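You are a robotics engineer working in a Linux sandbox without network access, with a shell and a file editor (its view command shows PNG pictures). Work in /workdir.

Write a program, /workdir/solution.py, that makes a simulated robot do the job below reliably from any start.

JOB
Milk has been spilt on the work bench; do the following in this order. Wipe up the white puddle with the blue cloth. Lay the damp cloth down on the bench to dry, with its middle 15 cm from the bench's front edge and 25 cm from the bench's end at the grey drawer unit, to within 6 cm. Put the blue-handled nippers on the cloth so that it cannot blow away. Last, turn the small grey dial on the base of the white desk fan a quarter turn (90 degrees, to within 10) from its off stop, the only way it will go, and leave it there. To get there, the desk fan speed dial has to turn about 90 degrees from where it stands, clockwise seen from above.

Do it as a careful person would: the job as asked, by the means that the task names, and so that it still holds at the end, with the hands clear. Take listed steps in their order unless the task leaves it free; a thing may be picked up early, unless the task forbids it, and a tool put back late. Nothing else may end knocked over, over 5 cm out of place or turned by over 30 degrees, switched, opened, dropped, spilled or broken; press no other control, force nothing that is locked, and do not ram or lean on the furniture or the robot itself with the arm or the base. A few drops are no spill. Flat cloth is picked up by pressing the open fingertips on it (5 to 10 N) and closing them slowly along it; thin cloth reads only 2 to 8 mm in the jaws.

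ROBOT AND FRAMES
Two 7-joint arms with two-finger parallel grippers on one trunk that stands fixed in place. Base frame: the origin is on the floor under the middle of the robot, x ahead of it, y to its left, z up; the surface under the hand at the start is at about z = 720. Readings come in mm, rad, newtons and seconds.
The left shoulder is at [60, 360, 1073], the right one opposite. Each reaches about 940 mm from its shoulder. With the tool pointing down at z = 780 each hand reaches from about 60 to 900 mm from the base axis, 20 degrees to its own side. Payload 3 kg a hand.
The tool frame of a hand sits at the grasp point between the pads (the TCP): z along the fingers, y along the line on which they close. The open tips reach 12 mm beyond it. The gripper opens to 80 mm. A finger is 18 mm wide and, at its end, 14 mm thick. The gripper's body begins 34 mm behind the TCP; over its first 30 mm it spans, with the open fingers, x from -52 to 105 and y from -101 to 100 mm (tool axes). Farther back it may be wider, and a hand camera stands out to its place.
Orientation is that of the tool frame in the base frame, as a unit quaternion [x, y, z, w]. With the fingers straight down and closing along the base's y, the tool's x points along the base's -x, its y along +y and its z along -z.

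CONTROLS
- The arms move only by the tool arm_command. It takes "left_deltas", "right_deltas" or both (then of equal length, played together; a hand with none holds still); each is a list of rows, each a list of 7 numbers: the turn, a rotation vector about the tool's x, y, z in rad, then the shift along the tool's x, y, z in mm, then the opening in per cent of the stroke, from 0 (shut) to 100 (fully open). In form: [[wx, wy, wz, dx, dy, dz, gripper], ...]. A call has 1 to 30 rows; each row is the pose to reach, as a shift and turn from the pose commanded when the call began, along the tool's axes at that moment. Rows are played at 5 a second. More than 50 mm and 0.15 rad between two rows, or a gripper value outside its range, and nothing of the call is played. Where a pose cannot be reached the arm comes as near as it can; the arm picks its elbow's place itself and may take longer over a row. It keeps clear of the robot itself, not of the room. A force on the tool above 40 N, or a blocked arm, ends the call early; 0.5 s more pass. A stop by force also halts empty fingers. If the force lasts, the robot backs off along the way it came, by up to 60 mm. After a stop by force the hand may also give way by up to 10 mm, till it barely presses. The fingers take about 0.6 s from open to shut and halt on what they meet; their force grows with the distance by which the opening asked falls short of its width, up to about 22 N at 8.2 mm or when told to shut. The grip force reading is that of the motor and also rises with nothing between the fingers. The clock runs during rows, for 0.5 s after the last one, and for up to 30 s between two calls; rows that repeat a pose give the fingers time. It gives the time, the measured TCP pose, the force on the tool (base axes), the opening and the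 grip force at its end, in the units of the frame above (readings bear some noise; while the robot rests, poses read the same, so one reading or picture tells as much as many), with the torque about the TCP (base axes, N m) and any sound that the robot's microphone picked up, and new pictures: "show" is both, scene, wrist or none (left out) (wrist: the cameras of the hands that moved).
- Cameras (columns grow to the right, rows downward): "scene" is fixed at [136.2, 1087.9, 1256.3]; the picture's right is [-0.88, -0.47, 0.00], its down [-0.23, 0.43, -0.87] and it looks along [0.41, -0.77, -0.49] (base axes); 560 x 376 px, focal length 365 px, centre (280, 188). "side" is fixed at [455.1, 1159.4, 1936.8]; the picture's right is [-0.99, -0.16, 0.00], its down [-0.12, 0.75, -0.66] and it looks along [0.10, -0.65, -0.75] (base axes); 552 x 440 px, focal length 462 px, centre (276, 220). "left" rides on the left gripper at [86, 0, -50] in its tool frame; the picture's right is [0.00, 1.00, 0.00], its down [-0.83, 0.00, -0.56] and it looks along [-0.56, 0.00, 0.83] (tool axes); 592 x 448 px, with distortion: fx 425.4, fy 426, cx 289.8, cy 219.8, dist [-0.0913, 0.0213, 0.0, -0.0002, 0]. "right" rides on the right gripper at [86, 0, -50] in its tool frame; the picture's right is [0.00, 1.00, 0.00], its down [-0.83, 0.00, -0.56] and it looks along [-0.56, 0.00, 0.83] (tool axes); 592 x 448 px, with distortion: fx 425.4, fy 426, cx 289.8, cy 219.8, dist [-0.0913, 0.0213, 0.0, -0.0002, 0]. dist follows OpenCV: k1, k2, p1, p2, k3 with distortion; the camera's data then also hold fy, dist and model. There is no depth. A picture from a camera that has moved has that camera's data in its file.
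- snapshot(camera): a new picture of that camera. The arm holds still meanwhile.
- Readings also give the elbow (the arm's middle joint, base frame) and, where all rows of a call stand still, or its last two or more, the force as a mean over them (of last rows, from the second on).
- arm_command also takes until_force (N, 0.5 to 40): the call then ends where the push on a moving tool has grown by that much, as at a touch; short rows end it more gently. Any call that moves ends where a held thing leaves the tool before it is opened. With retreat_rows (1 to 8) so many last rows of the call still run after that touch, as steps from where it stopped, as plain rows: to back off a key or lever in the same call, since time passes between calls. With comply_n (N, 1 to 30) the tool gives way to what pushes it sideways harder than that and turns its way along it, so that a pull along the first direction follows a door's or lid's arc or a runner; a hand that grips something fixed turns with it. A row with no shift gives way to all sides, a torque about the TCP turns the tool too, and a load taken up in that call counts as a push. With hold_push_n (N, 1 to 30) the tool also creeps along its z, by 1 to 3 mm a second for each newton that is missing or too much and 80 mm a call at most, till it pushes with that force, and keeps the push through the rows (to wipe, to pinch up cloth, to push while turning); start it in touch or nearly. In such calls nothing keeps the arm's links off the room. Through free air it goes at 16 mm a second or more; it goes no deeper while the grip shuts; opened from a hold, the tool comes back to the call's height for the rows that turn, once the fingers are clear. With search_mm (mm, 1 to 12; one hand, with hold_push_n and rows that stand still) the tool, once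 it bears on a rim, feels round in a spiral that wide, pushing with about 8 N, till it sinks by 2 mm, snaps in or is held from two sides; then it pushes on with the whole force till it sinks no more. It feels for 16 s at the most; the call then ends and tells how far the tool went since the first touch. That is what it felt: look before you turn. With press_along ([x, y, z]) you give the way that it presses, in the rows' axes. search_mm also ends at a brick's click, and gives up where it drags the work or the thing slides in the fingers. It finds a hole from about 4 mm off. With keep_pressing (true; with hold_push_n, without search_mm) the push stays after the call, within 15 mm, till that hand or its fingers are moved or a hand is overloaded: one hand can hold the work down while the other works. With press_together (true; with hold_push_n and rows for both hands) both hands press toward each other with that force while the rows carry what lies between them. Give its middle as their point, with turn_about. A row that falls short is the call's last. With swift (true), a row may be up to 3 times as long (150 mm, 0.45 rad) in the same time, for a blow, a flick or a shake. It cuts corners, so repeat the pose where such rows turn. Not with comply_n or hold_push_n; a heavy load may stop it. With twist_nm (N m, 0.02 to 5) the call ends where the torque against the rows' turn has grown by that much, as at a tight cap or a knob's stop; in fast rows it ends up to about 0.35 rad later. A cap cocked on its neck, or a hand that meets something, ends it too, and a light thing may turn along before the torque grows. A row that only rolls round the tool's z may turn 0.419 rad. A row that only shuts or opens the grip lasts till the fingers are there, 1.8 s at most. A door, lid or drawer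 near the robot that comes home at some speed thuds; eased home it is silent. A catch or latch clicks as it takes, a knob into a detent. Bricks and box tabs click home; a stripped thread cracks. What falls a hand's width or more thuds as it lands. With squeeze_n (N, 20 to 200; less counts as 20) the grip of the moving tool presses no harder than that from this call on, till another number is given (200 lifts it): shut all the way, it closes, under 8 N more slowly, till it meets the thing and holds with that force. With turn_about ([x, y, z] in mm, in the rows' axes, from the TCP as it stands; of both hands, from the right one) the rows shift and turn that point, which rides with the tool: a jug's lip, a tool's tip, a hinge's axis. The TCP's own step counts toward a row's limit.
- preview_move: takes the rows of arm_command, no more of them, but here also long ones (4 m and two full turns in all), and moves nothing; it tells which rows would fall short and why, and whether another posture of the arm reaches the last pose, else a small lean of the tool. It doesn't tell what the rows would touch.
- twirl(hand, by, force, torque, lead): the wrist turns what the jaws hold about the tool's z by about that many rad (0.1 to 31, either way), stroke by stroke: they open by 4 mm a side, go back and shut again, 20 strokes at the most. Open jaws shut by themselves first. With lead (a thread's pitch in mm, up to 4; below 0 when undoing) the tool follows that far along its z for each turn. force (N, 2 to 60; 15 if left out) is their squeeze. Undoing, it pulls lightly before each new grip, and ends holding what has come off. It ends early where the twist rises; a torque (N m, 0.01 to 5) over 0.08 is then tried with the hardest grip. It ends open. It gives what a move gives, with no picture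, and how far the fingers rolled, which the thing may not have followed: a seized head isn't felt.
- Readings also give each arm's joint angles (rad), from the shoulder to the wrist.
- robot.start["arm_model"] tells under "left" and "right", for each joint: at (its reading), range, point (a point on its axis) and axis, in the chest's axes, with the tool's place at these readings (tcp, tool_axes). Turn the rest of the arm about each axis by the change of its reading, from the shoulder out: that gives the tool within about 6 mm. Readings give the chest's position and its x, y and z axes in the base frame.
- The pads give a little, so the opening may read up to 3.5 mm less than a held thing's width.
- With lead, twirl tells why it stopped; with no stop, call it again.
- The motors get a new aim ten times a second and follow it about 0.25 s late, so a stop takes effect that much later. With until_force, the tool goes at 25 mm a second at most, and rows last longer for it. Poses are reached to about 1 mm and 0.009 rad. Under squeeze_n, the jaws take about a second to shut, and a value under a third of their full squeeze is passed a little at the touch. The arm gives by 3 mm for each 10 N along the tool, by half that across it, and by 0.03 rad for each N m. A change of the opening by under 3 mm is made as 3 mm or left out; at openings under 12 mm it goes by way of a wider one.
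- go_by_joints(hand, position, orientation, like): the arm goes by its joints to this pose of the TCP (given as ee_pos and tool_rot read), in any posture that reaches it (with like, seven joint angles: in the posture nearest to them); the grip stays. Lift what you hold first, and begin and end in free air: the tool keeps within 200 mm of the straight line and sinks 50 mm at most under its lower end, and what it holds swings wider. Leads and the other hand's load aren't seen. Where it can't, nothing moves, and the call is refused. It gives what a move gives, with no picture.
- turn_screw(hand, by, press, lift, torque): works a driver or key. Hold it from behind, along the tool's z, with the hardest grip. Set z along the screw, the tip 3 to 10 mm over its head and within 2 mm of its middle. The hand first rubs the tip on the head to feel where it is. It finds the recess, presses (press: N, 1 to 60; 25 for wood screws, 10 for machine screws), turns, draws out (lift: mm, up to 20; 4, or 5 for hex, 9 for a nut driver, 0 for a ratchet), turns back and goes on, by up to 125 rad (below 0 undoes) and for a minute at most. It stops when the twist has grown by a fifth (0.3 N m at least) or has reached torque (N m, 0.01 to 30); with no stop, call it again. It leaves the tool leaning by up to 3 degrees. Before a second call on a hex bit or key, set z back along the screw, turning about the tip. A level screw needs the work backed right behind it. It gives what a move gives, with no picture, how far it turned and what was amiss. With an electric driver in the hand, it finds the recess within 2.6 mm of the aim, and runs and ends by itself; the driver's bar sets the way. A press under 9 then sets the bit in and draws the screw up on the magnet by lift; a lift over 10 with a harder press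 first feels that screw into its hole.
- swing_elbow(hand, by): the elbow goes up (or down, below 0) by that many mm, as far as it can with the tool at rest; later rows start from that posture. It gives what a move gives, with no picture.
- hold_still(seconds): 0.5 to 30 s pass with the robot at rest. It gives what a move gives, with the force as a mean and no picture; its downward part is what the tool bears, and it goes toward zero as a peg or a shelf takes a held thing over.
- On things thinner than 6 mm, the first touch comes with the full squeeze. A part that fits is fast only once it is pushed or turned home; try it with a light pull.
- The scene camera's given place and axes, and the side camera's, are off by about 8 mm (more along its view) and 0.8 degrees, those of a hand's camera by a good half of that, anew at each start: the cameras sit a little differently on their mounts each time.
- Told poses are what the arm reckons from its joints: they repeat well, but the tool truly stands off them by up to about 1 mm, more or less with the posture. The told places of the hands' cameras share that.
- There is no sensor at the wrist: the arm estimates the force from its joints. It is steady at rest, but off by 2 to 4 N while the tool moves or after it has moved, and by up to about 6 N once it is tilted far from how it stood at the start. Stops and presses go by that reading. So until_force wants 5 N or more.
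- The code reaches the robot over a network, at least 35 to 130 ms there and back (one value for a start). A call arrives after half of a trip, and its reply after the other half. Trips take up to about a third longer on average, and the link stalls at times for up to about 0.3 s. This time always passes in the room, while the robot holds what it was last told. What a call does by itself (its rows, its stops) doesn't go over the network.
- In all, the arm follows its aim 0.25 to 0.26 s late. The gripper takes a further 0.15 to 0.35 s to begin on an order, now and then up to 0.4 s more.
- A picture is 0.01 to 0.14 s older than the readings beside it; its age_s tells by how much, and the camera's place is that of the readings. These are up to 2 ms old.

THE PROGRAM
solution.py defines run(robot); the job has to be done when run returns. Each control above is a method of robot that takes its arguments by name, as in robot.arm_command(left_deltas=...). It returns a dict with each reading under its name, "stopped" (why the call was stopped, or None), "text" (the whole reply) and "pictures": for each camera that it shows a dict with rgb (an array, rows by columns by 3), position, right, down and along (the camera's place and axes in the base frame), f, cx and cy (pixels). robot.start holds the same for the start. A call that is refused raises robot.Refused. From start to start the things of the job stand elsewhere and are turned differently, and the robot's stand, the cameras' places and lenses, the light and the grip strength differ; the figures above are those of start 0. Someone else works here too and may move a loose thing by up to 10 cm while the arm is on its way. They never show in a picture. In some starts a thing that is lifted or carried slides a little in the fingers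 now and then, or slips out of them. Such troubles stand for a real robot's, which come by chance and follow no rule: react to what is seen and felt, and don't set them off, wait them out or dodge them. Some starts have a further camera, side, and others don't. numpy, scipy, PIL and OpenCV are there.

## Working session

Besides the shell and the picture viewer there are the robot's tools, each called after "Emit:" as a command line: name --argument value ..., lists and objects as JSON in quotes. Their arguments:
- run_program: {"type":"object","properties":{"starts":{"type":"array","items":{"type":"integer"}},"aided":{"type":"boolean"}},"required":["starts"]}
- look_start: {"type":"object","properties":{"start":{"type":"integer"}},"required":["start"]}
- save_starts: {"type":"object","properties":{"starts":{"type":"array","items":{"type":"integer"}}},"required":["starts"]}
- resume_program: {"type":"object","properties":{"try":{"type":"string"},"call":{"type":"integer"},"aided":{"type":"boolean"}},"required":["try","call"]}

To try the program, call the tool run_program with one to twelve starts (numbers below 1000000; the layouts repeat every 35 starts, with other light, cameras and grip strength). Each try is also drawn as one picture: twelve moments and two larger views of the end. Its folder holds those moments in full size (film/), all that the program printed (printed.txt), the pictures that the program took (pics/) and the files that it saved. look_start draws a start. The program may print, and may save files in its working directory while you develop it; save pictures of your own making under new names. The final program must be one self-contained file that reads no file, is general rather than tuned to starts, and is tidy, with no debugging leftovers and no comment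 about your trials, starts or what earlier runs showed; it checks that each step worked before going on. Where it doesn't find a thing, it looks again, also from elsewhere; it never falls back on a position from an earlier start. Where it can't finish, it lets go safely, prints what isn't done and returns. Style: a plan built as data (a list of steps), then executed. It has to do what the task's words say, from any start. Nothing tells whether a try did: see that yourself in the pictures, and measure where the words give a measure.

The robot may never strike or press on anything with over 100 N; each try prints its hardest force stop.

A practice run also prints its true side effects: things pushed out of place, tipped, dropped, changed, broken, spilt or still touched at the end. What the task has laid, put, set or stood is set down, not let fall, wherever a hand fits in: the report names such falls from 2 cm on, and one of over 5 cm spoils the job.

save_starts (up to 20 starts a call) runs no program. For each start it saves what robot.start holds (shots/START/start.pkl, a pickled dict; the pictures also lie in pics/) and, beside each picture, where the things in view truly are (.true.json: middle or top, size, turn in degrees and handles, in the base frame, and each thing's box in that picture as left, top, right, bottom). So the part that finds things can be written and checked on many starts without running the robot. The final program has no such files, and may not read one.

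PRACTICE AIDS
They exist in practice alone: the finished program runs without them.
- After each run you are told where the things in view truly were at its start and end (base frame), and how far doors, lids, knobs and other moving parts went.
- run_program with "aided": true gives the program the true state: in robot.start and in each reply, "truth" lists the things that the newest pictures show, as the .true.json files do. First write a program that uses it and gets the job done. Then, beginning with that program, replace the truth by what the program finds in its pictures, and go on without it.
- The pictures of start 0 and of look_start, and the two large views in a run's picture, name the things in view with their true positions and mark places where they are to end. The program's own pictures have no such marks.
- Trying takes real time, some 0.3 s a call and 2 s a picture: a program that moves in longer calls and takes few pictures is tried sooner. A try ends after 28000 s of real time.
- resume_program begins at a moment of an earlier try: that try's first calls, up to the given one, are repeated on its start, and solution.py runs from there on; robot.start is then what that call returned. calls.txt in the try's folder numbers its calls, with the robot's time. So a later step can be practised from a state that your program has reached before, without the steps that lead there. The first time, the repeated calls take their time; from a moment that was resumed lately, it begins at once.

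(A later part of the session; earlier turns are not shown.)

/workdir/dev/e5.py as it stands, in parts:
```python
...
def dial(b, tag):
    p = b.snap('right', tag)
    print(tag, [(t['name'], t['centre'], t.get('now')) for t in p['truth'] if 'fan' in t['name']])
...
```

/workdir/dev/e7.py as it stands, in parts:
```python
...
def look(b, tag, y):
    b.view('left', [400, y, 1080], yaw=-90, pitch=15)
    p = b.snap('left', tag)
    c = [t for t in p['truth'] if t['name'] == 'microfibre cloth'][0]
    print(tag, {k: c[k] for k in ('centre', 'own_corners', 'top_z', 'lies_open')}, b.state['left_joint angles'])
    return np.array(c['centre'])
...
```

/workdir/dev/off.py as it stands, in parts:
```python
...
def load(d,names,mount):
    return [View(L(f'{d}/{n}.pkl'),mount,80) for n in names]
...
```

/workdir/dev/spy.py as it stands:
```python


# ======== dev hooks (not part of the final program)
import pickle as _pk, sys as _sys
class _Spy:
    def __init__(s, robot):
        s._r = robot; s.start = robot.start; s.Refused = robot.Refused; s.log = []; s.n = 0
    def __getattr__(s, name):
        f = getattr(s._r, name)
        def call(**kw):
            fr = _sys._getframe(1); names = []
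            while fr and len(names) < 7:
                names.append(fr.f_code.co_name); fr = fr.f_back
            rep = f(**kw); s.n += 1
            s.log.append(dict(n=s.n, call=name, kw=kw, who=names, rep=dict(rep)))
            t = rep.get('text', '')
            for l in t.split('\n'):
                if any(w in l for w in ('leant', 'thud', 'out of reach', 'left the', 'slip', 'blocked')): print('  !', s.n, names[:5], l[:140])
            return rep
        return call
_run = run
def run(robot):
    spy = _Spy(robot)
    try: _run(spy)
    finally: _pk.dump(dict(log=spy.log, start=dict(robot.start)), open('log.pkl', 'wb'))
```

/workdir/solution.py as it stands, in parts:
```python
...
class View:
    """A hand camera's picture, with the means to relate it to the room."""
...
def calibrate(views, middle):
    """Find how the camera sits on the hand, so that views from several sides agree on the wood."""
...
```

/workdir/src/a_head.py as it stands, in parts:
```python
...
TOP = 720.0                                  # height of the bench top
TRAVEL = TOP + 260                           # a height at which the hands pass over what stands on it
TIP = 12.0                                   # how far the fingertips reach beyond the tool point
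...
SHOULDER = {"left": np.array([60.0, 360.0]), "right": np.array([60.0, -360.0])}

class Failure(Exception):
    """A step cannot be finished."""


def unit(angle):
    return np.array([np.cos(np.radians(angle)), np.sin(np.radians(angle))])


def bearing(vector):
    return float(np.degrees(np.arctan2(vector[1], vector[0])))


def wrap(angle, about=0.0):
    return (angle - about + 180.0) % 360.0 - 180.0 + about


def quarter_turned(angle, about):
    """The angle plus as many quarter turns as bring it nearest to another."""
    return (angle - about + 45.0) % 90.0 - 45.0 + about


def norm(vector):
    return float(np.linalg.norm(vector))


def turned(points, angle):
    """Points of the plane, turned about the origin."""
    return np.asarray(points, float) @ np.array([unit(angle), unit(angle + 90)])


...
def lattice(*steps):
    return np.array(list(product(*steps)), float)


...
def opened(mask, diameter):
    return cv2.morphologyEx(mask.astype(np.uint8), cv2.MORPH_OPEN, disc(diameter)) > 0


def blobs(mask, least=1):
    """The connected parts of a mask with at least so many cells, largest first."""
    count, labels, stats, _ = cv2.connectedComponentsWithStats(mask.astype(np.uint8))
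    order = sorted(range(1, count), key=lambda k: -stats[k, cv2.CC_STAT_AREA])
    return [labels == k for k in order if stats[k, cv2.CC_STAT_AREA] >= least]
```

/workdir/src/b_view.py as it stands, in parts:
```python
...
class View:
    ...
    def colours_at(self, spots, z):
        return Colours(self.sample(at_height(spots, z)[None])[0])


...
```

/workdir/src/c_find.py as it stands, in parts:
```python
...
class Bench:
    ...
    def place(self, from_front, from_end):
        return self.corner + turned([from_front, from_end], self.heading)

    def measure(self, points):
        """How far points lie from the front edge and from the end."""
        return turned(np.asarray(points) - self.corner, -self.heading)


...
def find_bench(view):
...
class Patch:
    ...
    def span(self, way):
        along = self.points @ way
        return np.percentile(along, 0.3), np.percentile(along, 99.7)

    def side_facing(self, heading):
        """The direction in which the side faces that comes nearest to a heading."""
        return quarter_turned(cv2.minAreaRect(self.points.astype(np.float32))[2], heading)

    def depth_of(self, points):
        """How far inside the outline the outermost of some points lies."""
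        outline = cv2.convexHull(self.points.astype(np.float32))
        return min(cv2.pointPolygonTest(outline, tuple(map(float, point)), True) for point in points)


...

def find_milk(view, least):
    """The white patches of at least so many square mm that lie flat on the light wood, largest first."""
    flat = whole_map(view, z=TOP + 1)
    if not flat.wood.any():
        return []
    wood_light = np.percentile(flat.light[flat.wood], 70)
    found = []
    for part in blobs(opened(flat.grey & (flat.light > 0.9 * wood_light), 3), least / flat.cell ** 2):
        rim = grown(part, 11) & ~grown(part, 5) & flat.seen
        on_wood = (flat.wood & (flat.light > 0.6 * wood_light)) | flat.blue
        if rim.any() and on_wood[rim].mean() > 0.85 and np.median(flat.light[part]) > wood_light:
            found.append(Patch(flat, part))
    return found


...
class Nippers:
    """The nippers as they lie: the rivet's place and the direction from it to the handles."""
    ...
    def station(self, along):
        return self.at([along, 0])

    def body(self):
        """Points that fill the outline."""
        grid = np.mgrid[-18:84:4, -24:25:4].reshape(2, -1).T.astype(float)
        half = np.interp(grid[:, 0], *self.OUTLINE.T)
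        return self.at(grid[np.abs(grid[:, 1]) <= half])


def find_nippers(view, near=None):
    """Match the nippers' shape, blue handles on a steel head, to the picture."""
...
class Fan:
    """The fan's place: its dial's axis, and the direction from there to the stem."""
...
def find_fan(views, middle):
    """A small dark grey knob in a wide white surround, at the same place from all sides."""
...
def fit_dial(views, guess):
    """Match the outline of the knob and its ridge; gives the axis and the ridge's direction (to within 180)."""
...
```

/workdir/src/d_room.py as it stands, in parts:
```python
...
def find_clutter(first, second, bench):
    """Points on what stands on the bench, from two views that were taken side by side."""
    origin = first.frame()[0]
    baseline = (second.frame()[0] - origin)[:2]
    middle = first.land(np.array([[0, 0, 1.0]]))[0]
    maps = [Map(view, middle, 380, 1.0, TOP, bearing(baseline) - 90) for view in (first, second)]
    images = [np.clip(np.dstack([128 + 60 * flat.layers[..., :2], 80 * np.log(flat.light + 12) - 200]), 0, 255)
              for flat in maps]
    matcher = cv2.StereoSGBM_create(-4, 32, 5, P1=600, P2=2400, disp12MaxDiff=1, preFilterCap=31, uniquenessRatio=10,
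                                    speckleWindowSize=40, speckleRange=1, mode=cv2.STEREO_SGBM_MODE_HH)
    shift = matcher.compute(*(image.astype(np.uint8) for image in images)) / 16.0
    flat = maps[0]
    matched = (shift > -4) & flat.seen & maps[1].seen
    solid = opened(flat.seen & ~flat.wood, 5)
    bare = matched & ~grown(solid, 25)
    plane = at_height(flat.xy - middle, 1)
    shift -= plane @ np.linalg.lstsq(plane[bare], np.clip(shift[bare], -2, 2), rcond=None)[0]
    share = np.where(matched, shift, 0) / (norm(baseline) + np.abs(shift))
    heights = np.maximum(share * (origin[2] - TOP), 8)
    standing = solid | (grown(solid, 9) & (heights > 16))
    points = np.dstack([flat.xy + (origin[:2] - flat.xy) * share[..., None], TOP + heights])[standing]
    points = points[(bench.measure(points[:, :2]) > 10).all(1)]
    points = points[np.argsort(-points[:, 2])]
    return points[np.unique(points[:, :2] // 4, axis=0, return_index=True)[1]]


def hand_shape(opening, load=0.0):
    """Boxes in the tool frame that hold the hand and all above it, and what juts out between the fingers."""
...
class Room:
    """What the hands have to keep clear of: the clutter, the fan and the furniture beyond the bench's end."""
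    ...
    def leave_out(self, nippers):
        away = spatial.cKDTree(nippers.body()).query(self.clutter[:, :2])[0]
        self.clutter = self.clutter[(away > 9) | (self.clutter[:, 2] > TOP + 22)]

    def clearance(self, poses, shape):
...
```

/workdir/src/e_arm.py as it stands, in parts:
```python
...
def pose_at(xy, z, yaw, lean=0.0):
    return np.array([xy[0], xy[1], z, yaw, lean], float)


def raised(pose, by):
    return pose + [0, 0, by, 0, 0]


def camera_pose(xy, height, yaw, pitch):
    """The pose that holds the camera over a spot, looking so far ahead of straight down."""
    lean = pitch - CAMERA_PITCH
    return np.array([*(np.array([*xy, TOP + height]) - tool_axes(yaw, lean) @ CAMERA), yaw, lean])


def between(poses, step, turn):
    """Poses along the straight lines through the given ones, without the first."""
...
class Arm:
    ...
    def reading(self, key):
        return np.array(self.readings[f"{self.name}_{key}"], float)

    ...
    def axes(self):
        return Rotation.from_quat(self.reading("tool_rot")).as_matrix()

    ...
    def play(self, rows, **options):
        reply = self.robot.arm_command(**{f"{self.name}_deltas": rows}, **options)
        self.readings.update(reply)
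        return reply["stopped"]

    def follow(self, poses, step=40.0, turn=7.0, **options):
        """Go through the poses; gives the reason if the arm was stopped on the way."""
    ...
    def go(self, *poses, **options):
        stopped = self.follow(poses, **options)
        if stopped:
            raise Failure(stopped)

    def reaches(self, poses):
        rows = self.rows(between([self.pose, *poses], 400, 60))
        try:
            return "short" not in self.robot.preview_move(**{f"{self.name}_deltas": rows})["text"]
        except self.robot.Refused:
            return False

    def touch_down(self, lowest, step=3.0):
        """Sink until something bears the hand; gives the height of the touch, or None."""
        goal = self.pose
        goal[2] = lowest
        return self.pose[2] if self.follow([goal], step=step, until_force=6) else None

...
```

View /workdir/view/a.png

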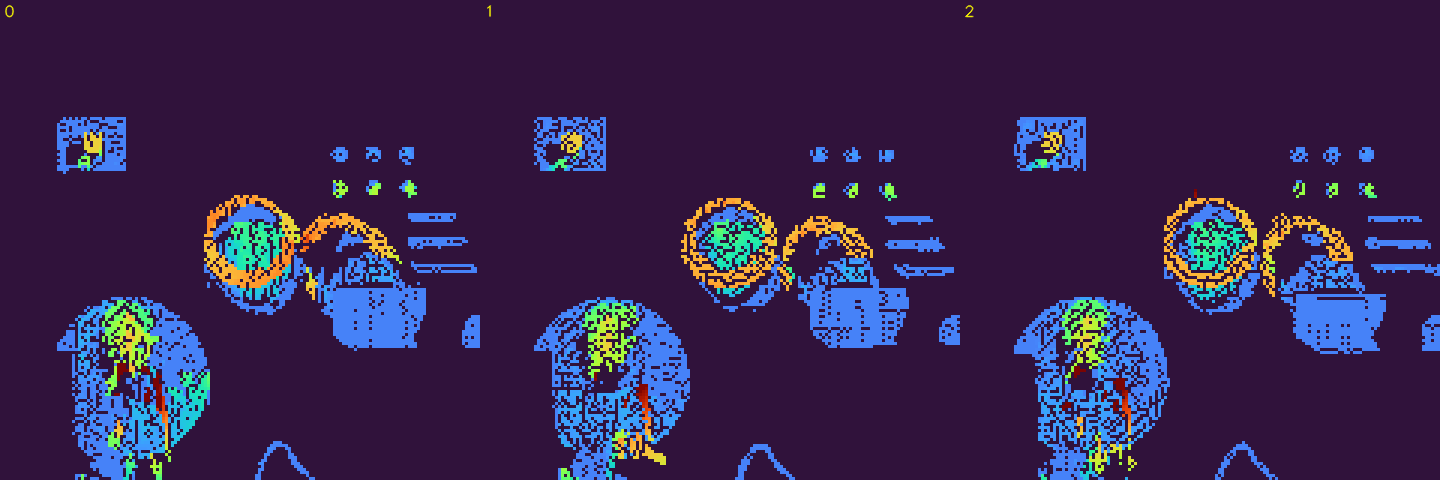

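```bash
cd /workdir && python3 - <<'EOF'
def sub(path, old, new):
    s=open(path).read(); assert s.count(old)==1,(path,old,s.count(old)); open(path,'w').write(s.replace(old,new))
sub('src/d_room.py','speckleWindowSize=40','speckleWindowSize=90')
s=open('src/e_arm.py').read()
a=s.index('    def touch_down'); 
s=s[:a]+'''    def yaw_for(self, yaw, spots, period=360.0):
        """Of the yaws that differ by whole periods, the one that suits the wrist best over these spots."""
        easiest = np.mean([bearing(spot - self.shoulder) for spot in spots]) + WRIST_MIDDLE[self.name]
        return (yaw - easiest + period / 2) % period - period / 2 + easiest

    def way_over(self, pose):
        """Turn high up where the hand is, go across, and come straight down."""
        here = self.pose
        return [pose_at(here, max(here[2], TRAVEL), *pose[3:]), pose_at(pose, TRAVEL, *pose[3:]), pose]

    def touch_down(self, highest):
        """Sink until something bears the hand, and give that height; a touch above the highest is tried again."""
        for _ in range(3):
            stopped = self.follow([pose_at(self.pose, TOP + TIP - 6, *self.pose[3:])], step=3, until_force=6)
            if not stopped or self.pose[2] < highest:
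                break
        return self.pose[2]

    def set_opening(self, opening, pace=80.0, wait=2):
        """Move the fingers by so many mm a row."""
        count = max(1, int(np.ceil(abs(opening - self.gap) / pace)))
        openings = [*np.linspace(self.gap, opening, count + 1)[1:]] + [opening] * wait
        self.opening = opening
        self.play([[0.0] * 6 + [float(np.clip(value / 0.8, 0, 100))] for value in openings[-30:]])

    def withdraw(self):
        """Leave the work by the way that was noted on coming in, then go straight up."""
        while self.way_out:
            self.go(self.way_out[0], step=15)
            del self.way_out[0]
        if self.pose[2] < TRAVEL - 80:
            self.go(raised(self.pose, 40), step=15)
            self.opening = 80.0
            self.go(pose_at(self.pose, TRAVEL, *self.pose[3:]))

    def rest(self):
        self.withdraw()
        side = np.sign(self.shoulder[1])
        pose = pose_at(self.shoulder + [350, 50 * side], TOP + 350, 0)
        if norm(self.pose - pose) > 10:
            self.go(pose_at(self.pose, max(self.pose[2], TRAVEL), *self.pose[3:]), pose)
        if np.abs(self.reading("joint angles")[[2, 4]]).max() > 0.6:
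            try:
                self.readings.update(self.robot.go_by_joints(hand=self.name, position=pose[:3].tolist(),
                                                             orientation=[0, 1, 0, 0], like=EASY_POSTURE))
            except self.robot.Refused:
                pass

    def view(self):
        return View(self.robot.snapshot(camera=self.name)["pictures"][self.name], self.mount, self.gap)

    def view_from(self, xy, height, yaw, pitch):
        self.withdraw()
        self.opening = 80.0
        self.go(camera_pose(xy, height, yaw, pitch))
        return self.view()

    def look_at(self, spot, height=400.0):
        """A view of a spot from the shoulder's side, with the spot well clear of the fingers."""
        yaw = bearing(spot - self.shoulder)
        back = max(np.clip(norm(spot - self.shoulder) - 280, 0, 190), norm(spot - self.shoulder) - 560)
        return self.view_from(spot - back * unit(yaw), height, yaw, np.degrees(np.arctan2(back, height)) + 5)
'''
open('src/e_arm.py','w').write(s)
sub('src/a_head.py','''

class Failure''','''WRIST_MIDDLE = {"left": -45.0, "right": 45.0}    # the middle of a hand's yaw range, from the arm's direction
EASY_POSTURE = [0.0, -0.5, 0.0, 2.6, 0.0, 1.0, 0.0]

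DRYING_PLACE = (150.0, 250.0)                # from the bench's front edge and from its end
DIAL_TURN = 90.0                             # clockwise seen from above


class Failure''')
EOF
cat > src/f_job.py <<'EOF'


# ---------------------------------------------------------------- what is known

class Job:
    """The two arms, and the latest sighting of each thing."""

    def __init__(self, robot):
        readings = dict(robot.start)
        self.arms = {name: Arm(robot, readings, name) for name in ("left", "right")}
        self.busy = None
        self.bench = self.fan = self.room = self.puddle = self.cloth = self.nippers = None
        self.ridge_at_off = self.dial_turned = None

    def use(self, name):
        """One arm works at a time; the other waits out of its way."""
        if self.busy != name:
            self.arms["left" if name == "right" else "right"].rest()
            self.busy = name
        return self.arms[name]

    def look_at(self, spot):
        def effort(name):
            return norm(spot - SHOULDER[name]) - 200 * (name == self.busy)
        return self.use(min(self.arms, key=effort)).look_at(spot)

    def seek(self, what, find, look, expected, lookouts):
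        """Look where a thing is expected, then along the bench, till it is seen whole."""
        for spot in [expected] * (expected is not None) + [self.bench.place(*place) for place in lookouts]:
            for _ in range(2):
                found = find(look(spot))
                if found is None:
                    break
                if found.whole:
                    return found
                spot = found.middle
        raise Failure(f"cannot find the {what}")

    def see_cloth(self, expected=None):
        if expected is None and self.cloth is not None:
            expected = self.cloth.middle
        self.cloth = self.seek("cloth", find_cloth, self.look_at, expected,
                               [(250, 650), (200, 450), (200, 200), (250, 900)])
        return self.cloth

    def see_puddle(self):
        def largest(view):
            return next(iter(find_milk(view, self.bench, 1500)), None)
        self.puddle = self.seek("puddle", largest, self.look_at, None, [(180, 450), (180, 200), (180, 700), (180, 900)])

    def see_nippers(self, expected=None):
        if expected is None and self.nippers is not None:
            expected = self.nippers.middle
        self.nippers = self.seek("nippers", find_nippers, self.use("right").look_at, expected,
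                                 [(260, 200), (260, 420), (420, 150), (100, 120), (120, 400), (300, 600)])
        self.room.leave_out(self.nippers)
        return self.nippers

    def drying_place(self):
        return self.bench.place(*DRYING_PLACE)


def survey(job):
    """Find the bench's corner, tune the right hand's camera on the wood, and map what stands on the bench."""
    arm = job.use("right")
    for spot in ((400, -350), (330, -480), (400, -200), (500, -450)):
        overview = arm.view_from(spot, 530, 0, 0)
        bench = find_bench(overview)
        if bench:
            break
    else:
        raise Failure("cannot find the bench's corner")
    views = [arm.view_from(bench.place(*place), height, bench.heading + yaw, pitch) for place, height, yaw, pitch in
             [((300, 430), 330, -55, 35), ((190, -10), 330, 45, 38), ((250, 250), 420, 0, 30), ((170, 250), 420, 0, 30)]]
    calibrate([overview, *views], bench.place(300, 250))
    job.bench = find_bench(overview) or bench
    job.fan = find_fan(views, job.bench.place(450, 250))
    if job.fan is None:
        raise Failure("cannot find the fan")
    job.room = Room(find_clutter(*views[-2:], job.bench), job.bench, job.fan)
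    job.see_puddle()
    job.see_cloth()


def is_surveyed(job):
    return job.cloth is not None


# ---------------------------------------------------------------- the cloth

PULL_INSET = 22.0    # how far inside the cloth's leading side the fingertips press


def plan_pull(job, start, end, side, squared):
    """The arm and its first and last pose for a pull with the fingers spread along the leading side."""
    def strain(name):
        return max(abs(norm(spot - SHOULDER[name]) - 520) for spot in (start, end))

    for name, lean in product(sorted(job.arms, key=strain), (0, -15, -28)):
        arm = job.use(name)
        arm.withdraw()
        yaw = arm.yaw_for(side, [start, end], 180)
        outward = np.cos(np.radians(yaw - bearing(end - arm.shoulder)))
        if lean == 0 and outward > 0.5 and norm(end - arm.shoulder) < 400:
            continue
        first, last = pose_at(start, TOP + 16, yaw, lean), pose_at(end, TOP + 16, yaw + squared - side, lean)
        if arm.reaches([*arm.way_over(first), last]):
            return arm, first, last
    raise Failure("cannot reach the cloth")


def slide_cloth(job, target, pace=10.0):
    """Press the open fingertips on the cloth near its leading side, and draw it along so that it stays flat."""
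    cloth = job.cloth
    side = cloth.side_facing(bearing(target - cloth.middle))
    squared = quarter_turned(job.bench.heading, side)
    lead = cloth.span(unit(side))[1] - cloth.middle @ unit(side) - PULL_INSET
    start, end = cloth.middle + lead * unit(side), target + lead * unit(squared)
    arm, first, last = plan_pull(job, start, end, side, squared)
    arm.go(*arm.way_over(raised(first, 34)))
    view = arm.view()
    under, ahead = (view.colours_at(start + turned(lattice([along], np.arange(-30, 31, 6)), side), TOP + 5)
                    for along in (4, PULL_INSET + 18))
    if (under.seen & ~under.blue).mean() > 0.3 or ahead.blue.mean() > 0.5:
        raise Failure("the cloth has moved")
    arm.go(raised(first, 14), step=10)
    if arm.touch_down(TOP + 24) > TOP + 34:
        raise Failure("something lies on the cloth")
    for pose in between([first, last], 30 * pace, 90):
        arm.go(pose_at(pose, arm.pose[2], *pose[3:]), step=pace + 0.5, turn=3,
               hold_push_n=6, press_along=(-arm.axes[2]).tolist())
    if norm(job.see_cloth(target).middle - target) > 35:
        raise Failure("the cloth did not follow")


def wipe(job):
    """Line the cloth up with the puddle, draw it slowly over the milk, and draw it back to bare the spot."""
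    bench = job.bench
    lane, spill = bench.measure(job.puddle.middle)
    away = np.sign(spill - DRYING_PLACE[1])
    offset, along = bench.measure(job.see_cloth().middle) - [lane, 0]
    if abs(offset) > 15:
        slide_cloth(job, bench.place(lane, along))
    if abs(along - spill + 20 * away) > 20:
        slide_cloth(job, bench.place(lane, spill - 20 * away), pace=6)
    slide_cloth(job, bench.place(lane, spill + 185 * away), pace=8)


def milk_is_gone(job):
    view = job.look_at(job.puddle.middle)
    place = view.colours_at(job.puddle.points, TOP + 1)
    remains = [patch for patch in find_milk(view, job.bench, 80) if norm(patch.middle - job.puddle.middle) < 110]
    return place.wood.mean() > 0.9 and not remains


def lay_cloth(job):
    slide_cloth(job, job.drying_place())


def cloth_is_laid(job):
    return norm(job.see_cloth().middle - job.drying_place()) < 25


# ---------------------------------------------------------------- the nippers

Grasp = namedtuple("Grasp", "pose opening load")
HOLDS = ((38, 46, 0), (25, 38, 3), (52, 50, 6), (-8, 28, 14))    # distance from the rivet, width there, drawback
HOVER = 80.0


def grasps(job, arm, target):
    """The ways to take the nippers from above that leave the hand clear of everything, best first."""
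    nippers, ranked = job.nippers, []
    for (along, width, drawback), skew, flip, lean in product(HOLDS, (0, 12, -12, 24, -24, 35, -35), (0, 180), (0, -20, 20)):
        spot = nippers.station(along)
        yaw = arm.yaw_for(nippers.heading + skew + flip, [spot, target])
        twist = max(abs(yaw - bearing(place - arm.shoulder) - WRIST_MIDDLE[arm.name]) for place in (spot, target))
        slant = np.radians(abs(skew))
        opening = min(80.0, width / np.cos(slant) + 18 * np.tan(slant) + 20)
        pose = pose_at(spot, TOP + TIP + 2 + abs(lean) / 8, yaw, lean)
        room = job.room.clearance([pose], hand_shape(opening))
        if room > 4 and twist < 160 and job.bench.measure(spot).min() > 5:
            cost = drawback + 0.3 * abs(skew) + abs(lean) + twist / 20 - 2 * min(room, 16)
            ranked.append((cost, Grasp(pose, opening, max(along + 18, 83 - along))))
    return [grasp for _, grasp in sorted(ranked, key=lambda entry: entry[0])]


def carry_route(job, grasp, target):
    """The lowest and shortest clear way from a grasp to over a target, as poses; None if there is none."""
    shape = hand_shape(grasp.opening, grasp.load)
    start = grasp.pose[:2]
    end = target + start - job.nippers.middle
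    detours = [(start + end) / 2] + [start + far * unit(angle) for far in (50, 110) for angle in range(0, 360, 30)]
    detours.sort(key=lambda spot: norm(spot - start) + norm(spot - end))
    for margin, lift in ((10, 28), (10, 42), (4, 28), (4, 42), (4, 80)):
        for detour in detours:
            route = [pose_at(spot, grasp.pose[2] + lift, *grasp.pose[3:]) for spot in (start, detour, end)]
            if all(job.room.clearance([pose], shape) > margin for pose in route[:1] + between(route, 12, 90)):
                return route
    return None


def plan_carry(job, arm, target):
    for grasp in grasps(job, arm, target)[:30]:
        route = carry_route(job, grasp, target)
        approach = arm.way_over(grasp.pose)
        if route and job.room.clearance(between(approach[:2], 25, 90), hand_shape(80)) > 4 \
                and arm.reaches([*approach, *route, raised(route[-1], grasp.pose[2] - route[-1][2])]):
            return grasp, route
    raise Failure("no clear way to take the nippers")


def move_nippers(job, target):
    """Take the nippers by the handles, carry them low, and set them down with their middle on a target."""
    arm = job.use("right")
    grasp, route = plan_carry(job, arm, target)
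    arm.opening = grasp.opening
    arm.go(*arm.way_over(raised(grasp.pose, HOVER)))
    seen = find_nippers(arm.view(), job.nippers.middle)
    if seen is None or norm(seen.middle - job.nippers.middle) > 8 or abs(wrap(seen.heading - job.nippers.heading)) > 8:
        raise Failure("the nippers have moved")
    arm.go(raised(grasp.pose, 18) + [*(seen.middle - job.nippers.middle), 0, 0, 0], step=15)
    if arm.touch_down(grasp.pose[2] + 5) > grasp.pose[2] + 6:
        raise Failure("the fingers did not get down beside the nippers")
    arm.go(raised(arm.pose, 2))
    arm.set_opening(0, pace=12, wait=4)
    try:
        if arm.gap < 10:
            raise Failure("the fingers missed the nippers")
        arm.go(route[0], step=10)
        arm.go(*route[1:], step=15)
    finally:
        set_down(arm, grasp)
        job.nippers = Nippers(job.nippers.rivet + (arm.pose - grasp.pose)[:2], job.nippers.heading)
    arm.withdraw()


def set_down(arm, grasp):
    """Lower what the fingers still hold till it rests, then let go of it slowly."""
    if arm.gap > 6:
        arm.touch_down(grasp.pose[2] + 10)
        arm.follow([raised(arm.pose, 1.5)])
        arm.set_opening(min(arm.gap + 30, grasp.opening), pace=4)


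def cloth_lane(job):
    """Points that the cloth will pass over on its way to the puddle and on to the drying place."""
    bench = job.bench
    corner = bench.place(bench.measure(job.puddle.middle)[0], bench.measure(job.cloth.middle)[1])
    stops = [pose_at(spot, TOP, 0) for spot in (job.cloth.middle, corner, job.puddle.middle, job.drying_place())]
    half = np.sqrt(job.cloth.area) / 2
    square = turned(lattice(*[np.linspace(-half, half, 15)] * 2), bench.heading)
    return spatial.cKDTree(np.concatenate([stop[:2] + square for stop in stops[:1] + between(stops, 40, 90)]))


def lane_is_clear(job):
    return cloth_lane(job).query(job.see_nippers().body())[0].min() > 18


def park_nippers(job):
    """Put the nippers on the roomiest spot beside the cloth's lane."""
    places = lattice(np.arange(40, 460, 10), np.arange(40, 560, 10))
    spots = job.bench.place(*places.T)
    clutter = job.room.clutter
    tall = clutter[clutter[:, 2] > TOP + 35]
    reach = np.linalg.norm(spots - SHOULDER["right"], axis=1)
    margins = [cloth_lane(job).query(spots)[0] - 85, places.min(1) - 75, reach - 330, 680 - reach,
               spatial.cKDTree(clutter[:, :2]).query(spots)[0] - 65, spatial.cKDTree(tall[:, :2]).query(spots)[0] - 90]
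    merit = np.minimum(np.min(margins, axis=0), 20) - 0.03 * np.linalg.norm(spots - job.drying_place(), axis=1)
    move_nippers(job, spots[merit.argmax()])


def weigh_down_cloth(job):
    if norm(job.cloth.middle - job.drying_place()) > 35:
        lay_cloth(job)
    else:
        job.see_nippers()
        move_nippers(job, job.cloth.middle)


def nippers_hold_cloth(job):
    cloth = job.see_cloth()
    view = job.use("right").look_at(cloth.middle, 300)
    print("on cloth", cloth.middle.round(), round(cloth.area), job.nippers.middle.round())
    return norm(cloth.middle - job.drying_place()) < 35 and cloth.depth_of(job.nippers.body()) > 10


# ---------------------------------------------------------------- the dial

DIAL_LEAN = 48.0       # lets the hand pass under the cage with its camera off the bench
DIAL_OPENING = 56.0
STROKE = (28.0, -2.0)  # the hand's yaws at the ends of a clockwise stroke, from the fan's heading


def dial_is_turned(job):
    """Look at the dial's ridge, and tell how far it has turned since the first look."""
    arm, fan = job.use("right"), job.fan
    views = [arm.view_from(fan.dial - far * unit(fan.heading + yaw), height, fan.heading + yaw, pitch)
             for far, height, yaw, pitch in ((215, 210, 25, 48), (215, 230, 0, 45))]
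    fan.dial, _ = fit_dial(views, fan.dial)
    _, ridge = fit_dial(views[-1:], fan.dial)
    if job.ridge_at_off is None:
        job.ridge_at_off = ridge
    job.dial_turned = (job.ridge_at_off - ridge + 30) % 180 - 30
    print("dial", fan.dial.round(1), fan.heading, round(ridge, 1), round(job.dial_turned, 1))
    return abs(job.dial_turned - DIAL_TURN) < 6


def turn_dial(job):
    """Reach in under the cage and turn the knob in short strokes, opening the fingers between them."""
    arm, fan = job.use("right"), job.fan

    def at(yaw, back=4.0, up=0.0):
        return pose_at(fan.dial - back * unit(fan.heading + yaw), Fan.KNOB + 3 + up, fan.heading + yaw, DIAL_LEAN)

    missing = DIAL_TURN - job.dial_turned
    strokes = int(np.ceil(abs(missing) / (STROKE[0] - STROKE[1]) - 0.01))
    first, last = np.mean(STROKE) + np.array([0.5, -0.5]) * missing / strokes
    arm.opening = DIAL_OPENING
    arm.go(at(first, 150, 130), at(first, 90, 70))
    arm.way_out = [at(first, 60, 15), at(first, 150, 130)]
    arm.go(at(first, 60, 15), step=20)
    arm.go(at(first, 4, 4), step=8, until_force=8)
    for _ in range(strokes):
        arm.go(at(first), turn=4)
        try:
            arm.set_opening(20, pace=8, wait=3)
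            if not 26 < arm.gap < 36:
                raise Failure("the fingers missed the dial")
            arm.go(at(last), turn=3)
        finally:
            arm.set_opening(DIAL_OPENING)
            arm.way_out = [at(arm.pose[3] - fan.heading, *place) for place in ((60, 15), (150, 130))]
    arm.withdraw()
EOF
cat > src/g_plan.py <<'EOF'


# ---------------------------------------------------------------- the plan

Step = namedtuple("Step", "name is_done action tries")

PLAN = [
    Step("look over the bench", is_surveyed, survey, 3),
    Step("clear the cloth's way to the puddle", lane_is_clear, park_nippers, 6),
    Step("wipe up the milk", milk_is_gone, wipe, 5),
    Step("clear the cloth's way to the drying place", lane_is_clear, park_nippers, 6),
    Step("lay the cloth out to dry", cloth_is_laid, lay_cloth, 5),
    Step("put the nippers on the cloth", nippers_hold_cloth, weigh_down_cloth, 7),
    Step("turn the fan's dial", dial_is_turned, turn_dial, 4),
    Step("see that the nippers still hold the cloth", nippers_hold_cloth, weigh_down_cloth, 3),
]


def carry_out(job, step, errors):
    """Look, and act till the step is seen to be done or its tries are used up."""
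    for tries_left in range(step.tries, -1, -1):
        try:
            if step.is_done(job):
                return True
            if tries_left:
                step.action(job)
        except errors as error:
            print(f"{step.name}: {error}")
    return False


def run(robot):
    job = Job(robot)
    errors = (Failure, robot.Refused)
    for number, step in enumerate(PLAN):
        if not carry_out(job, step, errors):
            print("Not done:", "; ".join(step.name for step in PLAN[number:]))
            break
    else:
        print("All done.")
    for arm in job.arms.values():
        try:
            arm.rest()
        except errors as error:
            print(f"The {arm.name} hand could not go back: {error}")
EOF
python3 - <<'EOF'
def sub(path, old, new):
    s=open(path).read(); assert s.count(old)==1,(path,old,s.count(old)); open(path,'w').write(s.replace(old,new))
sub('/workdir/src/c_find.py','def find_milk(view, least):','def find_milk(view, bench, least):')
sub('/workdir/src/c_find.py','''    found = []
    for part in blobs(opened(flat.grey & (flat.light > 0.9 * wood_light), 3), least / flat.cell ** 2):''','''    white = flat.grey & (flat.light > 0.9 * wood_light) & (bench.measure(flat.xy) > 5).all(-1)
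    found = []
    for part in blobs(opened(white, 3), least / flat.cell ** 2):''')
sub('/workdir/src/c_find.py','turned([from_front, from_end], self.heading)','turned(np.stack([from_front, from_end], -1), self.heading)')
EOF
cat > dev/build.sh <<'EOF'
#!/bin/bash
cd /workdir; cat src/[a-z]_*.py > solution.py
[ "$1" = final ] || cat dev/spy.py >> solution.py
python3 -c "import ast;ast.parse(open('solution.py').read())" && wc -l solution.py
EOF
chmod +x dev/build.sh; dev/build.sh; python3 -m pyflakes solution.py 2>&1 | head
```

```text
1111 solution.py
python3.13: No module named pyflakes
```

Emit:
run_program --starts '[0,12]' --aided true

```text
start 0: the program ran to its end; ended at 327 s after 168 calls; force stops 0; side effects: none; picture: runs/012_start0/film.png
truly, at the start (base frame, mm): microfibre cloth middle [553.0, 248.0, 723.0], its own corners [[453.0, 351.0, 725.0], [448.0, 154.0, 723.0], [646.0, 148.0, 723.0], [652.0, 345.0, 724.0]], 100% lying open; bare front of the bench top [375.0, 130.0, 720.0], turned -90.0 degrees; blue end nippers middle [492.0, -310.0, 725.0], turned 165.0 degrees; desk fan speed dial middle [835.0, -300.0, 767.0], turned to 0.0 degrees (shut 0.0, open 120.0); handle of the blue end nippers middle [495.0, -291.0, 725.0], turned to 15.0 degrees (shut 0.0, open 15.0); desk fan vanes middle [863.0, -300.0, 985.0], turned to 0.0 degrees (shut 0.0, open 180.0); spare end of the long tie wire middle [527.0, -96.0, 720.0], turned to 0.0 degrees (shut -130.0, open 130.0); spare end of the long tie wire middle [547.0, -96.0, 720.0], turned to 0.0 degrees (shut -130.0, open 130.0); spare end of the long tie wire middle [567.0, -96.0, 720.0], turned to 0.0 degrees (shut -130.0, open 130.0); single runner middle [650.0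, 70.0, 742.0], turned -90.0 degrees; green tub middle [720.0, -140.0, 753.0], turned -90.0 degrees; spare end of the long tie wire middle [527.0, -79.0, 720.0], turned to 0.0 degrees (shut -130.0, open 130.0); spare end of the long tie wire middle [547.0, -79.0, 720.0], turned to 0.0 degrees (shut -130.0, open 130.0); spare end of the long tie wire middle [567.0, -79.0, 720.0], turned to 0.0 degrees (shut -130.0, open 130.0); single notch middle [605.0, 70.0, 726.0], turned -90.0 degrees; single runner middle [650.0, 25.0, 742.0], turned -70.0 degrees
truly, at the end (base frame, mm): microfibre cloth middle [404.0, -198.0, 723.0], its own corners [[301.0, -97.0, 725.0], [303.0, -295.0, 723.0], [499.0, -296.0, 723.0], [500.0, -99.0, 724.0]], 100% lying open; bare front of the bench top [375.0, 130.0, 720.0], turned -90.0 degrees; blue end nippers middle [399.0, -200.0, 730.0], turned 156.0 degrees; desk fan speed dial middle [833.0, -302.0, 767.0], turned to 79.7 degrees (shut 0.0, open 120.0); handle of the blue end nippers middle [406.0, -181.0, 730.0], turned to 15.0 degrees (shut 0.0, open 15.0); shaft with a handle middle [688.0, 350.0, 728.0], turned -177.0 degrees
truly, parts that move: desk fan speed dial turns from 0 (shut) to 120 (open) degrees: 0 at the start, 0 to 90.7 on the way, 79.7 at the end; handle of the blue end nippers turns from 0 (shut) to 15 (open) degrees: 15 at the start, -0 to 15 on the way, 15 at the end; desk fan vanes turns from 0 (shut) to 180 (open) degrees: 0 at the start, 0 to 56950.4 on the way, 56950.4 at the end; spare end of the long tie wire turns from -130 (shut) to 130 (open) degrees: 0 at the start, 0 to 0 on the way, 0 at the end; spare end of the long tie wire turns from -130 (shut) to 130 (open) degrees: 0 at the start, 0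 to 0 on the way, 0 at the end; spare end of the long tie wire turns from -130 (shut) to 130 (open) degrees: 0 at the start, 0 to 0 on the way, 0 at the end; spare end of the long tie wire turns from -130 (shut) to 130 (open) degrees: 0 at the start, 0 to 0 on the way, 0 at the end; spare end of the long tie wire turns from -130 (shut) to 130 (open) degrees: 0 at the start, 0 to 0 on the way, 0 at the end
  ! 31 ['play', 'set_opening', 'set_down', 'move_nippers', 'park_nippers'] heard: thud
on cloth [ 405. -197.] 39380 [ 701. -300.]
  ! 118 ['play', 'set_opening', 'set_down', 'move_nippers', 'weigh_down_cloth'] heard: thud
on cloth [ 405. -198.] 39412 [ 406. -197.]
dial [ 837.  -299.8] 5.0 1.4 0.0
dial [ 834.7 -301.4] 5.0 80.5 100.9
dial [ 834.5 -301.7] 5.0 88.2 93.2
on cloth [ 404. -198.] 39320 [ 406. -197.]
All done.

start 12: the program ran to its end; ended at 152 s after 71 calls; force stops 5, the hardest at 47 N; side effects: none; picture: runs/012_start12/film.png
truly, at the start (base frame, mm): microfibre cloth middle [503.0, 248.0, 723.0], its own corners [[403.0, 351.0, 725.0], [398.0, 154.0, 723.0], [596.0, 148.0, 723.0], [602.0, 345.0, 724.0]], 100% lying open; bare front of the bench top [325.0, 130.0, 720.0], turned -90.0 degrees; blue end nippers middle [639.0, -288.0, 725.0], turned -22.0 degrees; desk fan speed dial middle [785.0, -300.0, 767.0], turned to 0.0 degrees (shut 0.0, open 120.0); single runner middle [600.0, 70.0, 742.0], turned -90.0 degrees; single notch middle [555.0, 70.0, 726.0], turned -90.0 degrees; spare end of the long tie wire middle [495.0, 71.0, 720.0], turned to 0.0 degrees (shut -130.0, open 130.0); spare end of the long tie wire middle [515.0, 54.0, 720.0], turned to -0.0 degrees (shut -130.0, open 130.0); spare end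 of the long tie wire middle [475.0, 54.0, 720.0], turned to -0.0 degrees (shut -130.0, open 130.0); desk fan vanes middle [813.0, -300.0, 985.0], turned to 0.0 degrees (shut 0.0, open 180.0); single runner middle [600.0, 25.0, 742.0], turned -70.0 degrees; spare end of the long tie wire middle [516.0, 36.0, 720.0], turned 91.0 degrees; spare end of the long tie wire middle [496.0, 36.0, 720.0], turned 91.0 degrees; single notch middle [555.0, 25.0, 726.0], turned -75.0 degrees; spare end of the long tie wire middle [476.0, 36.0, 720.0], turned 91.0 degrees; single runner middle [600.0, -20.0, 742.0], turned -50.0 degrees
truly, at the end (base frame, mm): microfibre cloth middle [503.0, 248.0, 723.0], its own corners [[403.0, 351.0, 725.0], [398.0, 154.0, 723.0], [596.0, 148.0, 723.0], [602.0, 345.0, 724.0]], 100% lying open; bare front of the bench top [325.0, 130.0, 720.0], turned -90.0 degrees; blue end nippers middle [639.0, -288.0, 725.0], turned -22.0 degrees; desk fan speed dial middle [785.0, -300.0, 767.0], turned to 0.0 degrees (shut 0.0, open 120.0); shaft with a handle middle [638.0, 350.0, 728.0], turned -177.0 degrees; handle of the blue end nippers middle [633.0, -307.0, 725.0], turned to 15.0 degrees (shut 0.0, open 15.0); desk fan vanes middle [813.0, -300.0, 985.0], turned to 0.0 degrees (shut 0.0, open 180.0); umbrella shaft middle [673.0, 350.0, 724.0], turned 0.0 degrees
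truly, parts that move: desk fan speed dial turns from 0 (shut) to 120 (open) degrees: 0 at the start, 0 to 0 on the way, 0 at the end; spare end of the long tie wire turns from -130 (shut) to 130 (open) degrees: 0 at the start, 0 to 0 on the way, 0 at the end; spare end of the long tie wire turns from -130 (shut) to 130 (open) degrees: -0 at the start, -0 to -0 on the way, -0 at the end; spare end of the long tie wire turns from -130 (shut) to 130 (open) degrees: -0 at the start, -0 to -0 on the way, -0 at the end; desk fan vanes turns from 0 (shut) to 180 (open) degrees: 0 at the start, 0 to 0 on the way, 0 at the end; handle of the blue end nippers turns from 0 (shut) to 15 (open) degrees: 15 at the start, 15 to 15 on the way, 15 at the end; spare end of the long tie wire turns from -130 (shut) to 130 (open) degrees: 0 at the start, 0 to 0 on the way, 0 at the end; spare end of the long tie wire turns from -130 (shut) to 130 (open) degrees: 0 at the start, 0 to 0 on the way, 0 at the end
wipe up the milk: stopped in row 14 (left hand): the force on the tool passed its limit at 40 N (the readings are from after the stop) (hand on the other arm); the commanded pose is now the measured one
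wipe up the milk: stopped in row 14 (left hand): the force on the tool passed its limit at 40 N (the readings are from after the stop) (hand on the other arm); the commanded pose is now the measured one
wipe up the milk: stopped in row 15 (left hand): the force on the tool passed its limit at 47 N (the readings are from after the stop) (hand on the other arm); the commanded pose is now the measured one
wipe up the milk: stopped in row 14 (right hand): the force on the tool passed its limit at 40 N (the readings are from after the stop) (hand on the other arm); the commanded pose is now the measured one
wipe up the milk: stopped in row 14 (right hand): the force on the tool passed its limit at 40 N (the readings are from after the stop) (hand on the other arm); the commanded pose is now the measured one
Not done: wipe up the milk; clear the cloth's way to the drying place; lay the cloth out to dry; put the nippers on the cloth; turn the fan's dial; see that the nippers still hold the cloth
```

```bash
cd /workdir && cat > dev/trace.py <<'EOF'
import sys,pickle,numpy as np
from scipy.spatial.transform import Rotation as R
d=sys.argv[1]; a,b=(int(sys.argv[2]),int(sys.argv[3])) if len(sys.argv)>2 else (0,999)
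for e in pickle.load(open(f'/workdir/runs/{d}/log.pkl','rb'))['log']:
    if not a<=e['n']<=b: continue
    r=e['rep']; who='<'.join([w for w in e['who'] if w not in('play','follow','go','carry_out','run')][:3])
    if e['call'] in('snapshot',): print(e['n'],'snap',e['kw']['camera'],who); continue
    if e['call']=='preview_move': print(e['n'],'preview',r['text'][:130]); continue
    h=e['kw'].get('hand') or ('left' if 'left_deltas' in e['kw'] else 'right')
    M=R.from_quat(r[h+'_tool_rot']).as_matrix(); yaw=np.degrees(np.arctan2(M[1,1],M[0,1]))-90
    lean=np.degrees(np.arcsin(M[0,2]*np.cos(np.radians(yaw))+M[1,2]*np.sin(np.radians(yaw))))
    print(e['n'],'%.0fs'%r['time'],h[0],e['call'][:2],np.round(r[h+'_ee_pos']).astype(int).tolist(),'%.0f/%.0f'%((yaw+180)%360-180,lean),'g%.0f'%r[h+'_finger_gap'],np.round(r[h+'_joint angles'],1).tolist(),who,(r['stopped'] or '')[:14])
EOF
python3 dev/trace.py 012_start12 0 45
```

```text
1 2s l ar [410, 410, 1070] -0/0 g80 [0.1, -0.6, -0.2, 2.7, -0.1, 1.1, -0.0] rest<use<survey 
2 4s r ar [443, -351, 1162] -0/-34 g80 [-0.0, -0.2, 0.0, 2.0, 0.0, 1.9, 0.0] view_from<survey 
3 snap right view<view_from<survey
4 7s r ar [547, -84, 999] -55/1 g80 [0.2, 0.1, 0.3, 2.1, -0.1, 0.9, 1.5] view_from<survey 
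5 snap right view<view_from<survey
6 11s r ar [453, -391, 1006] 45/4 g80 [0.1, -0.4, -0.2, 2.7, -0.0, 0.8, -0.9] view_from<survey 
7 snap right view<view_from<survey
8 13s r ar [532, -193, 1084] -0/-4 g80 [0.2, -0.1, 0.2, 2.1, 0.0, 1.2, 0.3] view_from<survey 
9 snap right view<view_from<survey
10 14s r ar [452, -194, 1083] 0/-4 g80 [0.2, -0.4, 0.2, 2.4, 0.1, 1.2, 0.3] view_from<survey 
11 snap right view<view_from<survey
12 18s r ar [308, -80, 1066] 48/-4 g80 [0.5, -0.5, 0.3, 2.6, 0.2, 1.1, -0.1] view_from<look_at<look_at 
13 snap right view<view_from<look_at
14 21s r ar [411, -410, 1068] 0/-0 g80 [-0.0, -0.6, -0.1, 2.7, -0.1, 1.1, -0.1] rest<use<look_at 
15 22s l ar [389, 224, 1057] -23/-9 g80 [0.3, -0.5, 0.0, 2.6, 0.0, 1.2, -0.0] view_from<look_at<look_at 
16 snap left view<view_from<look_at
17 24s l ar [411, 411, 1069] -0/-0 g80 [0.1, -0.6, -0.2, 2.7, -0.1, 1.1, -0.0] rest<use<see_nippers 
18 27s r ar [403, -268, 1055] 15/-11 g80 [0.2, -0.5, 0.1, 2.6, 0.0, 1.2, -0.0] view_from<look_at<seek 
19 snap right view<view_from<look_at
20 29s r ar [288, -78, 1063] 51/-4 g80 [0.5, -0.6, 0.3, 2.6, 0.2, 1.2, -0.2] view_from<look_at<look_at 
21 snap right view<view_from<look_at
22 33s r ar [409, -409, 1070] -0/-0 g80 [-0.0, -0.6, -0.1, 2.7, -0.1, 1.1, -0.1] rest<use<look_at 
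23 35s l ar [411, 276, 1063] -13/-5 g80 [0.3, -0.5, -0.0, 2.6, -0.0, 1.2, 0.0] view_from<look_at<look_at 
24 snap left view<view_from<look_at
25 38s l ar [410, 408, 1070] -0/-0 g80 [0.1, -0.6, -0.2, 2.7, -0.1, 1.1, -0.0] rest<use<plan_pull 
26 preview every row is in reach
27 45s r ar [413, -254, 1048] 179/-0 g80 [0.8, -0.6, -0.5, 2.6, -0.3, 1.1, -2.6] slide_cloth<wipe 
28 48s r ar [425, 221, 985] 179/0 g80 [1.2, 0.5, -0.2, 1.6, 0.1, 1.1, -2.2] slide_cloth<wipe stopped in row
29 54s r ar [286, -76, 1066] 51/-5 g80 [1.2, -0.5, -0.3, 2.6, -0.1, 1.2, 0.1] view_from<look_at<look_at 
30 snap right view<view_from<look_at
31 56s r ar [411, -410, 1071] 0/-0 g80 [0.6, -0.7, -0.6, 2.6, -0.4, 1.2, 0.2] rest<use<look_at 
32 58s r go [410, -410, 1070] -0/0 g80 [-0.1, -0.6, -0.1, 2.7, -0.1, 1.1, -0.1] rest<use<look_at 
33 60s l ar [411, 277, 1063] -13/-5 g80 [0.3, -0.5, -0.0, 2.6, -0.0, 1.2, 0.0] view_from<look_at<look_at 
34 snap left view<view_from<look_at
35 63s l ar [410, 409, 1070] -0/-0 g80 [0.1, -0.6, -0.2, 2.7, -0.1, 1.1, -0.0] rest<use<plan_pull 
36 preview every row is in reach
37 70s r ar [414, -254, 1049] 179/0 g80 [0.8, -0.6, -0.5, 2.6, -0.3, 1.1, -2.6] slide_cloth<wipe 
38 73s r ar [425, 221, 987] 179/0 g80 [1.2, 0.5, -0.2, 1.6, 0.1, 1.1, -2.2] slide_cloth<wipe stopped in row
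39 77s r ar [287, -78, 1065] 51/-4 g80 [1.1, -0.5, -0.2, 2.6, -0.1, 1.2, 0.1] view_from<look_at<look_at 
40 snap right view<view_from<look_at
41 80s r ar [411, -410, 1070] 0/-0 g80 [0.5, -0.7, -0.6, 2.6, -0.4, 1.2, 0.2] rest<use<look_at 
42 82s l ar [411, 277, 1063] -13/-5 g80 [0.2, -0.5, -0.0, 2.6, -0.0, 1.2, 0.0] view_from<look_at<look_at 
43 snap left view<view_from<look_at
44 85s l ar [410, 409, 1070] -0/-0 g80 [0.0, -0.6, -0.2, 2.7, -0.1, 1.1, -0.0] rest<use<plan_pull 
45 preview every row is in reach
```

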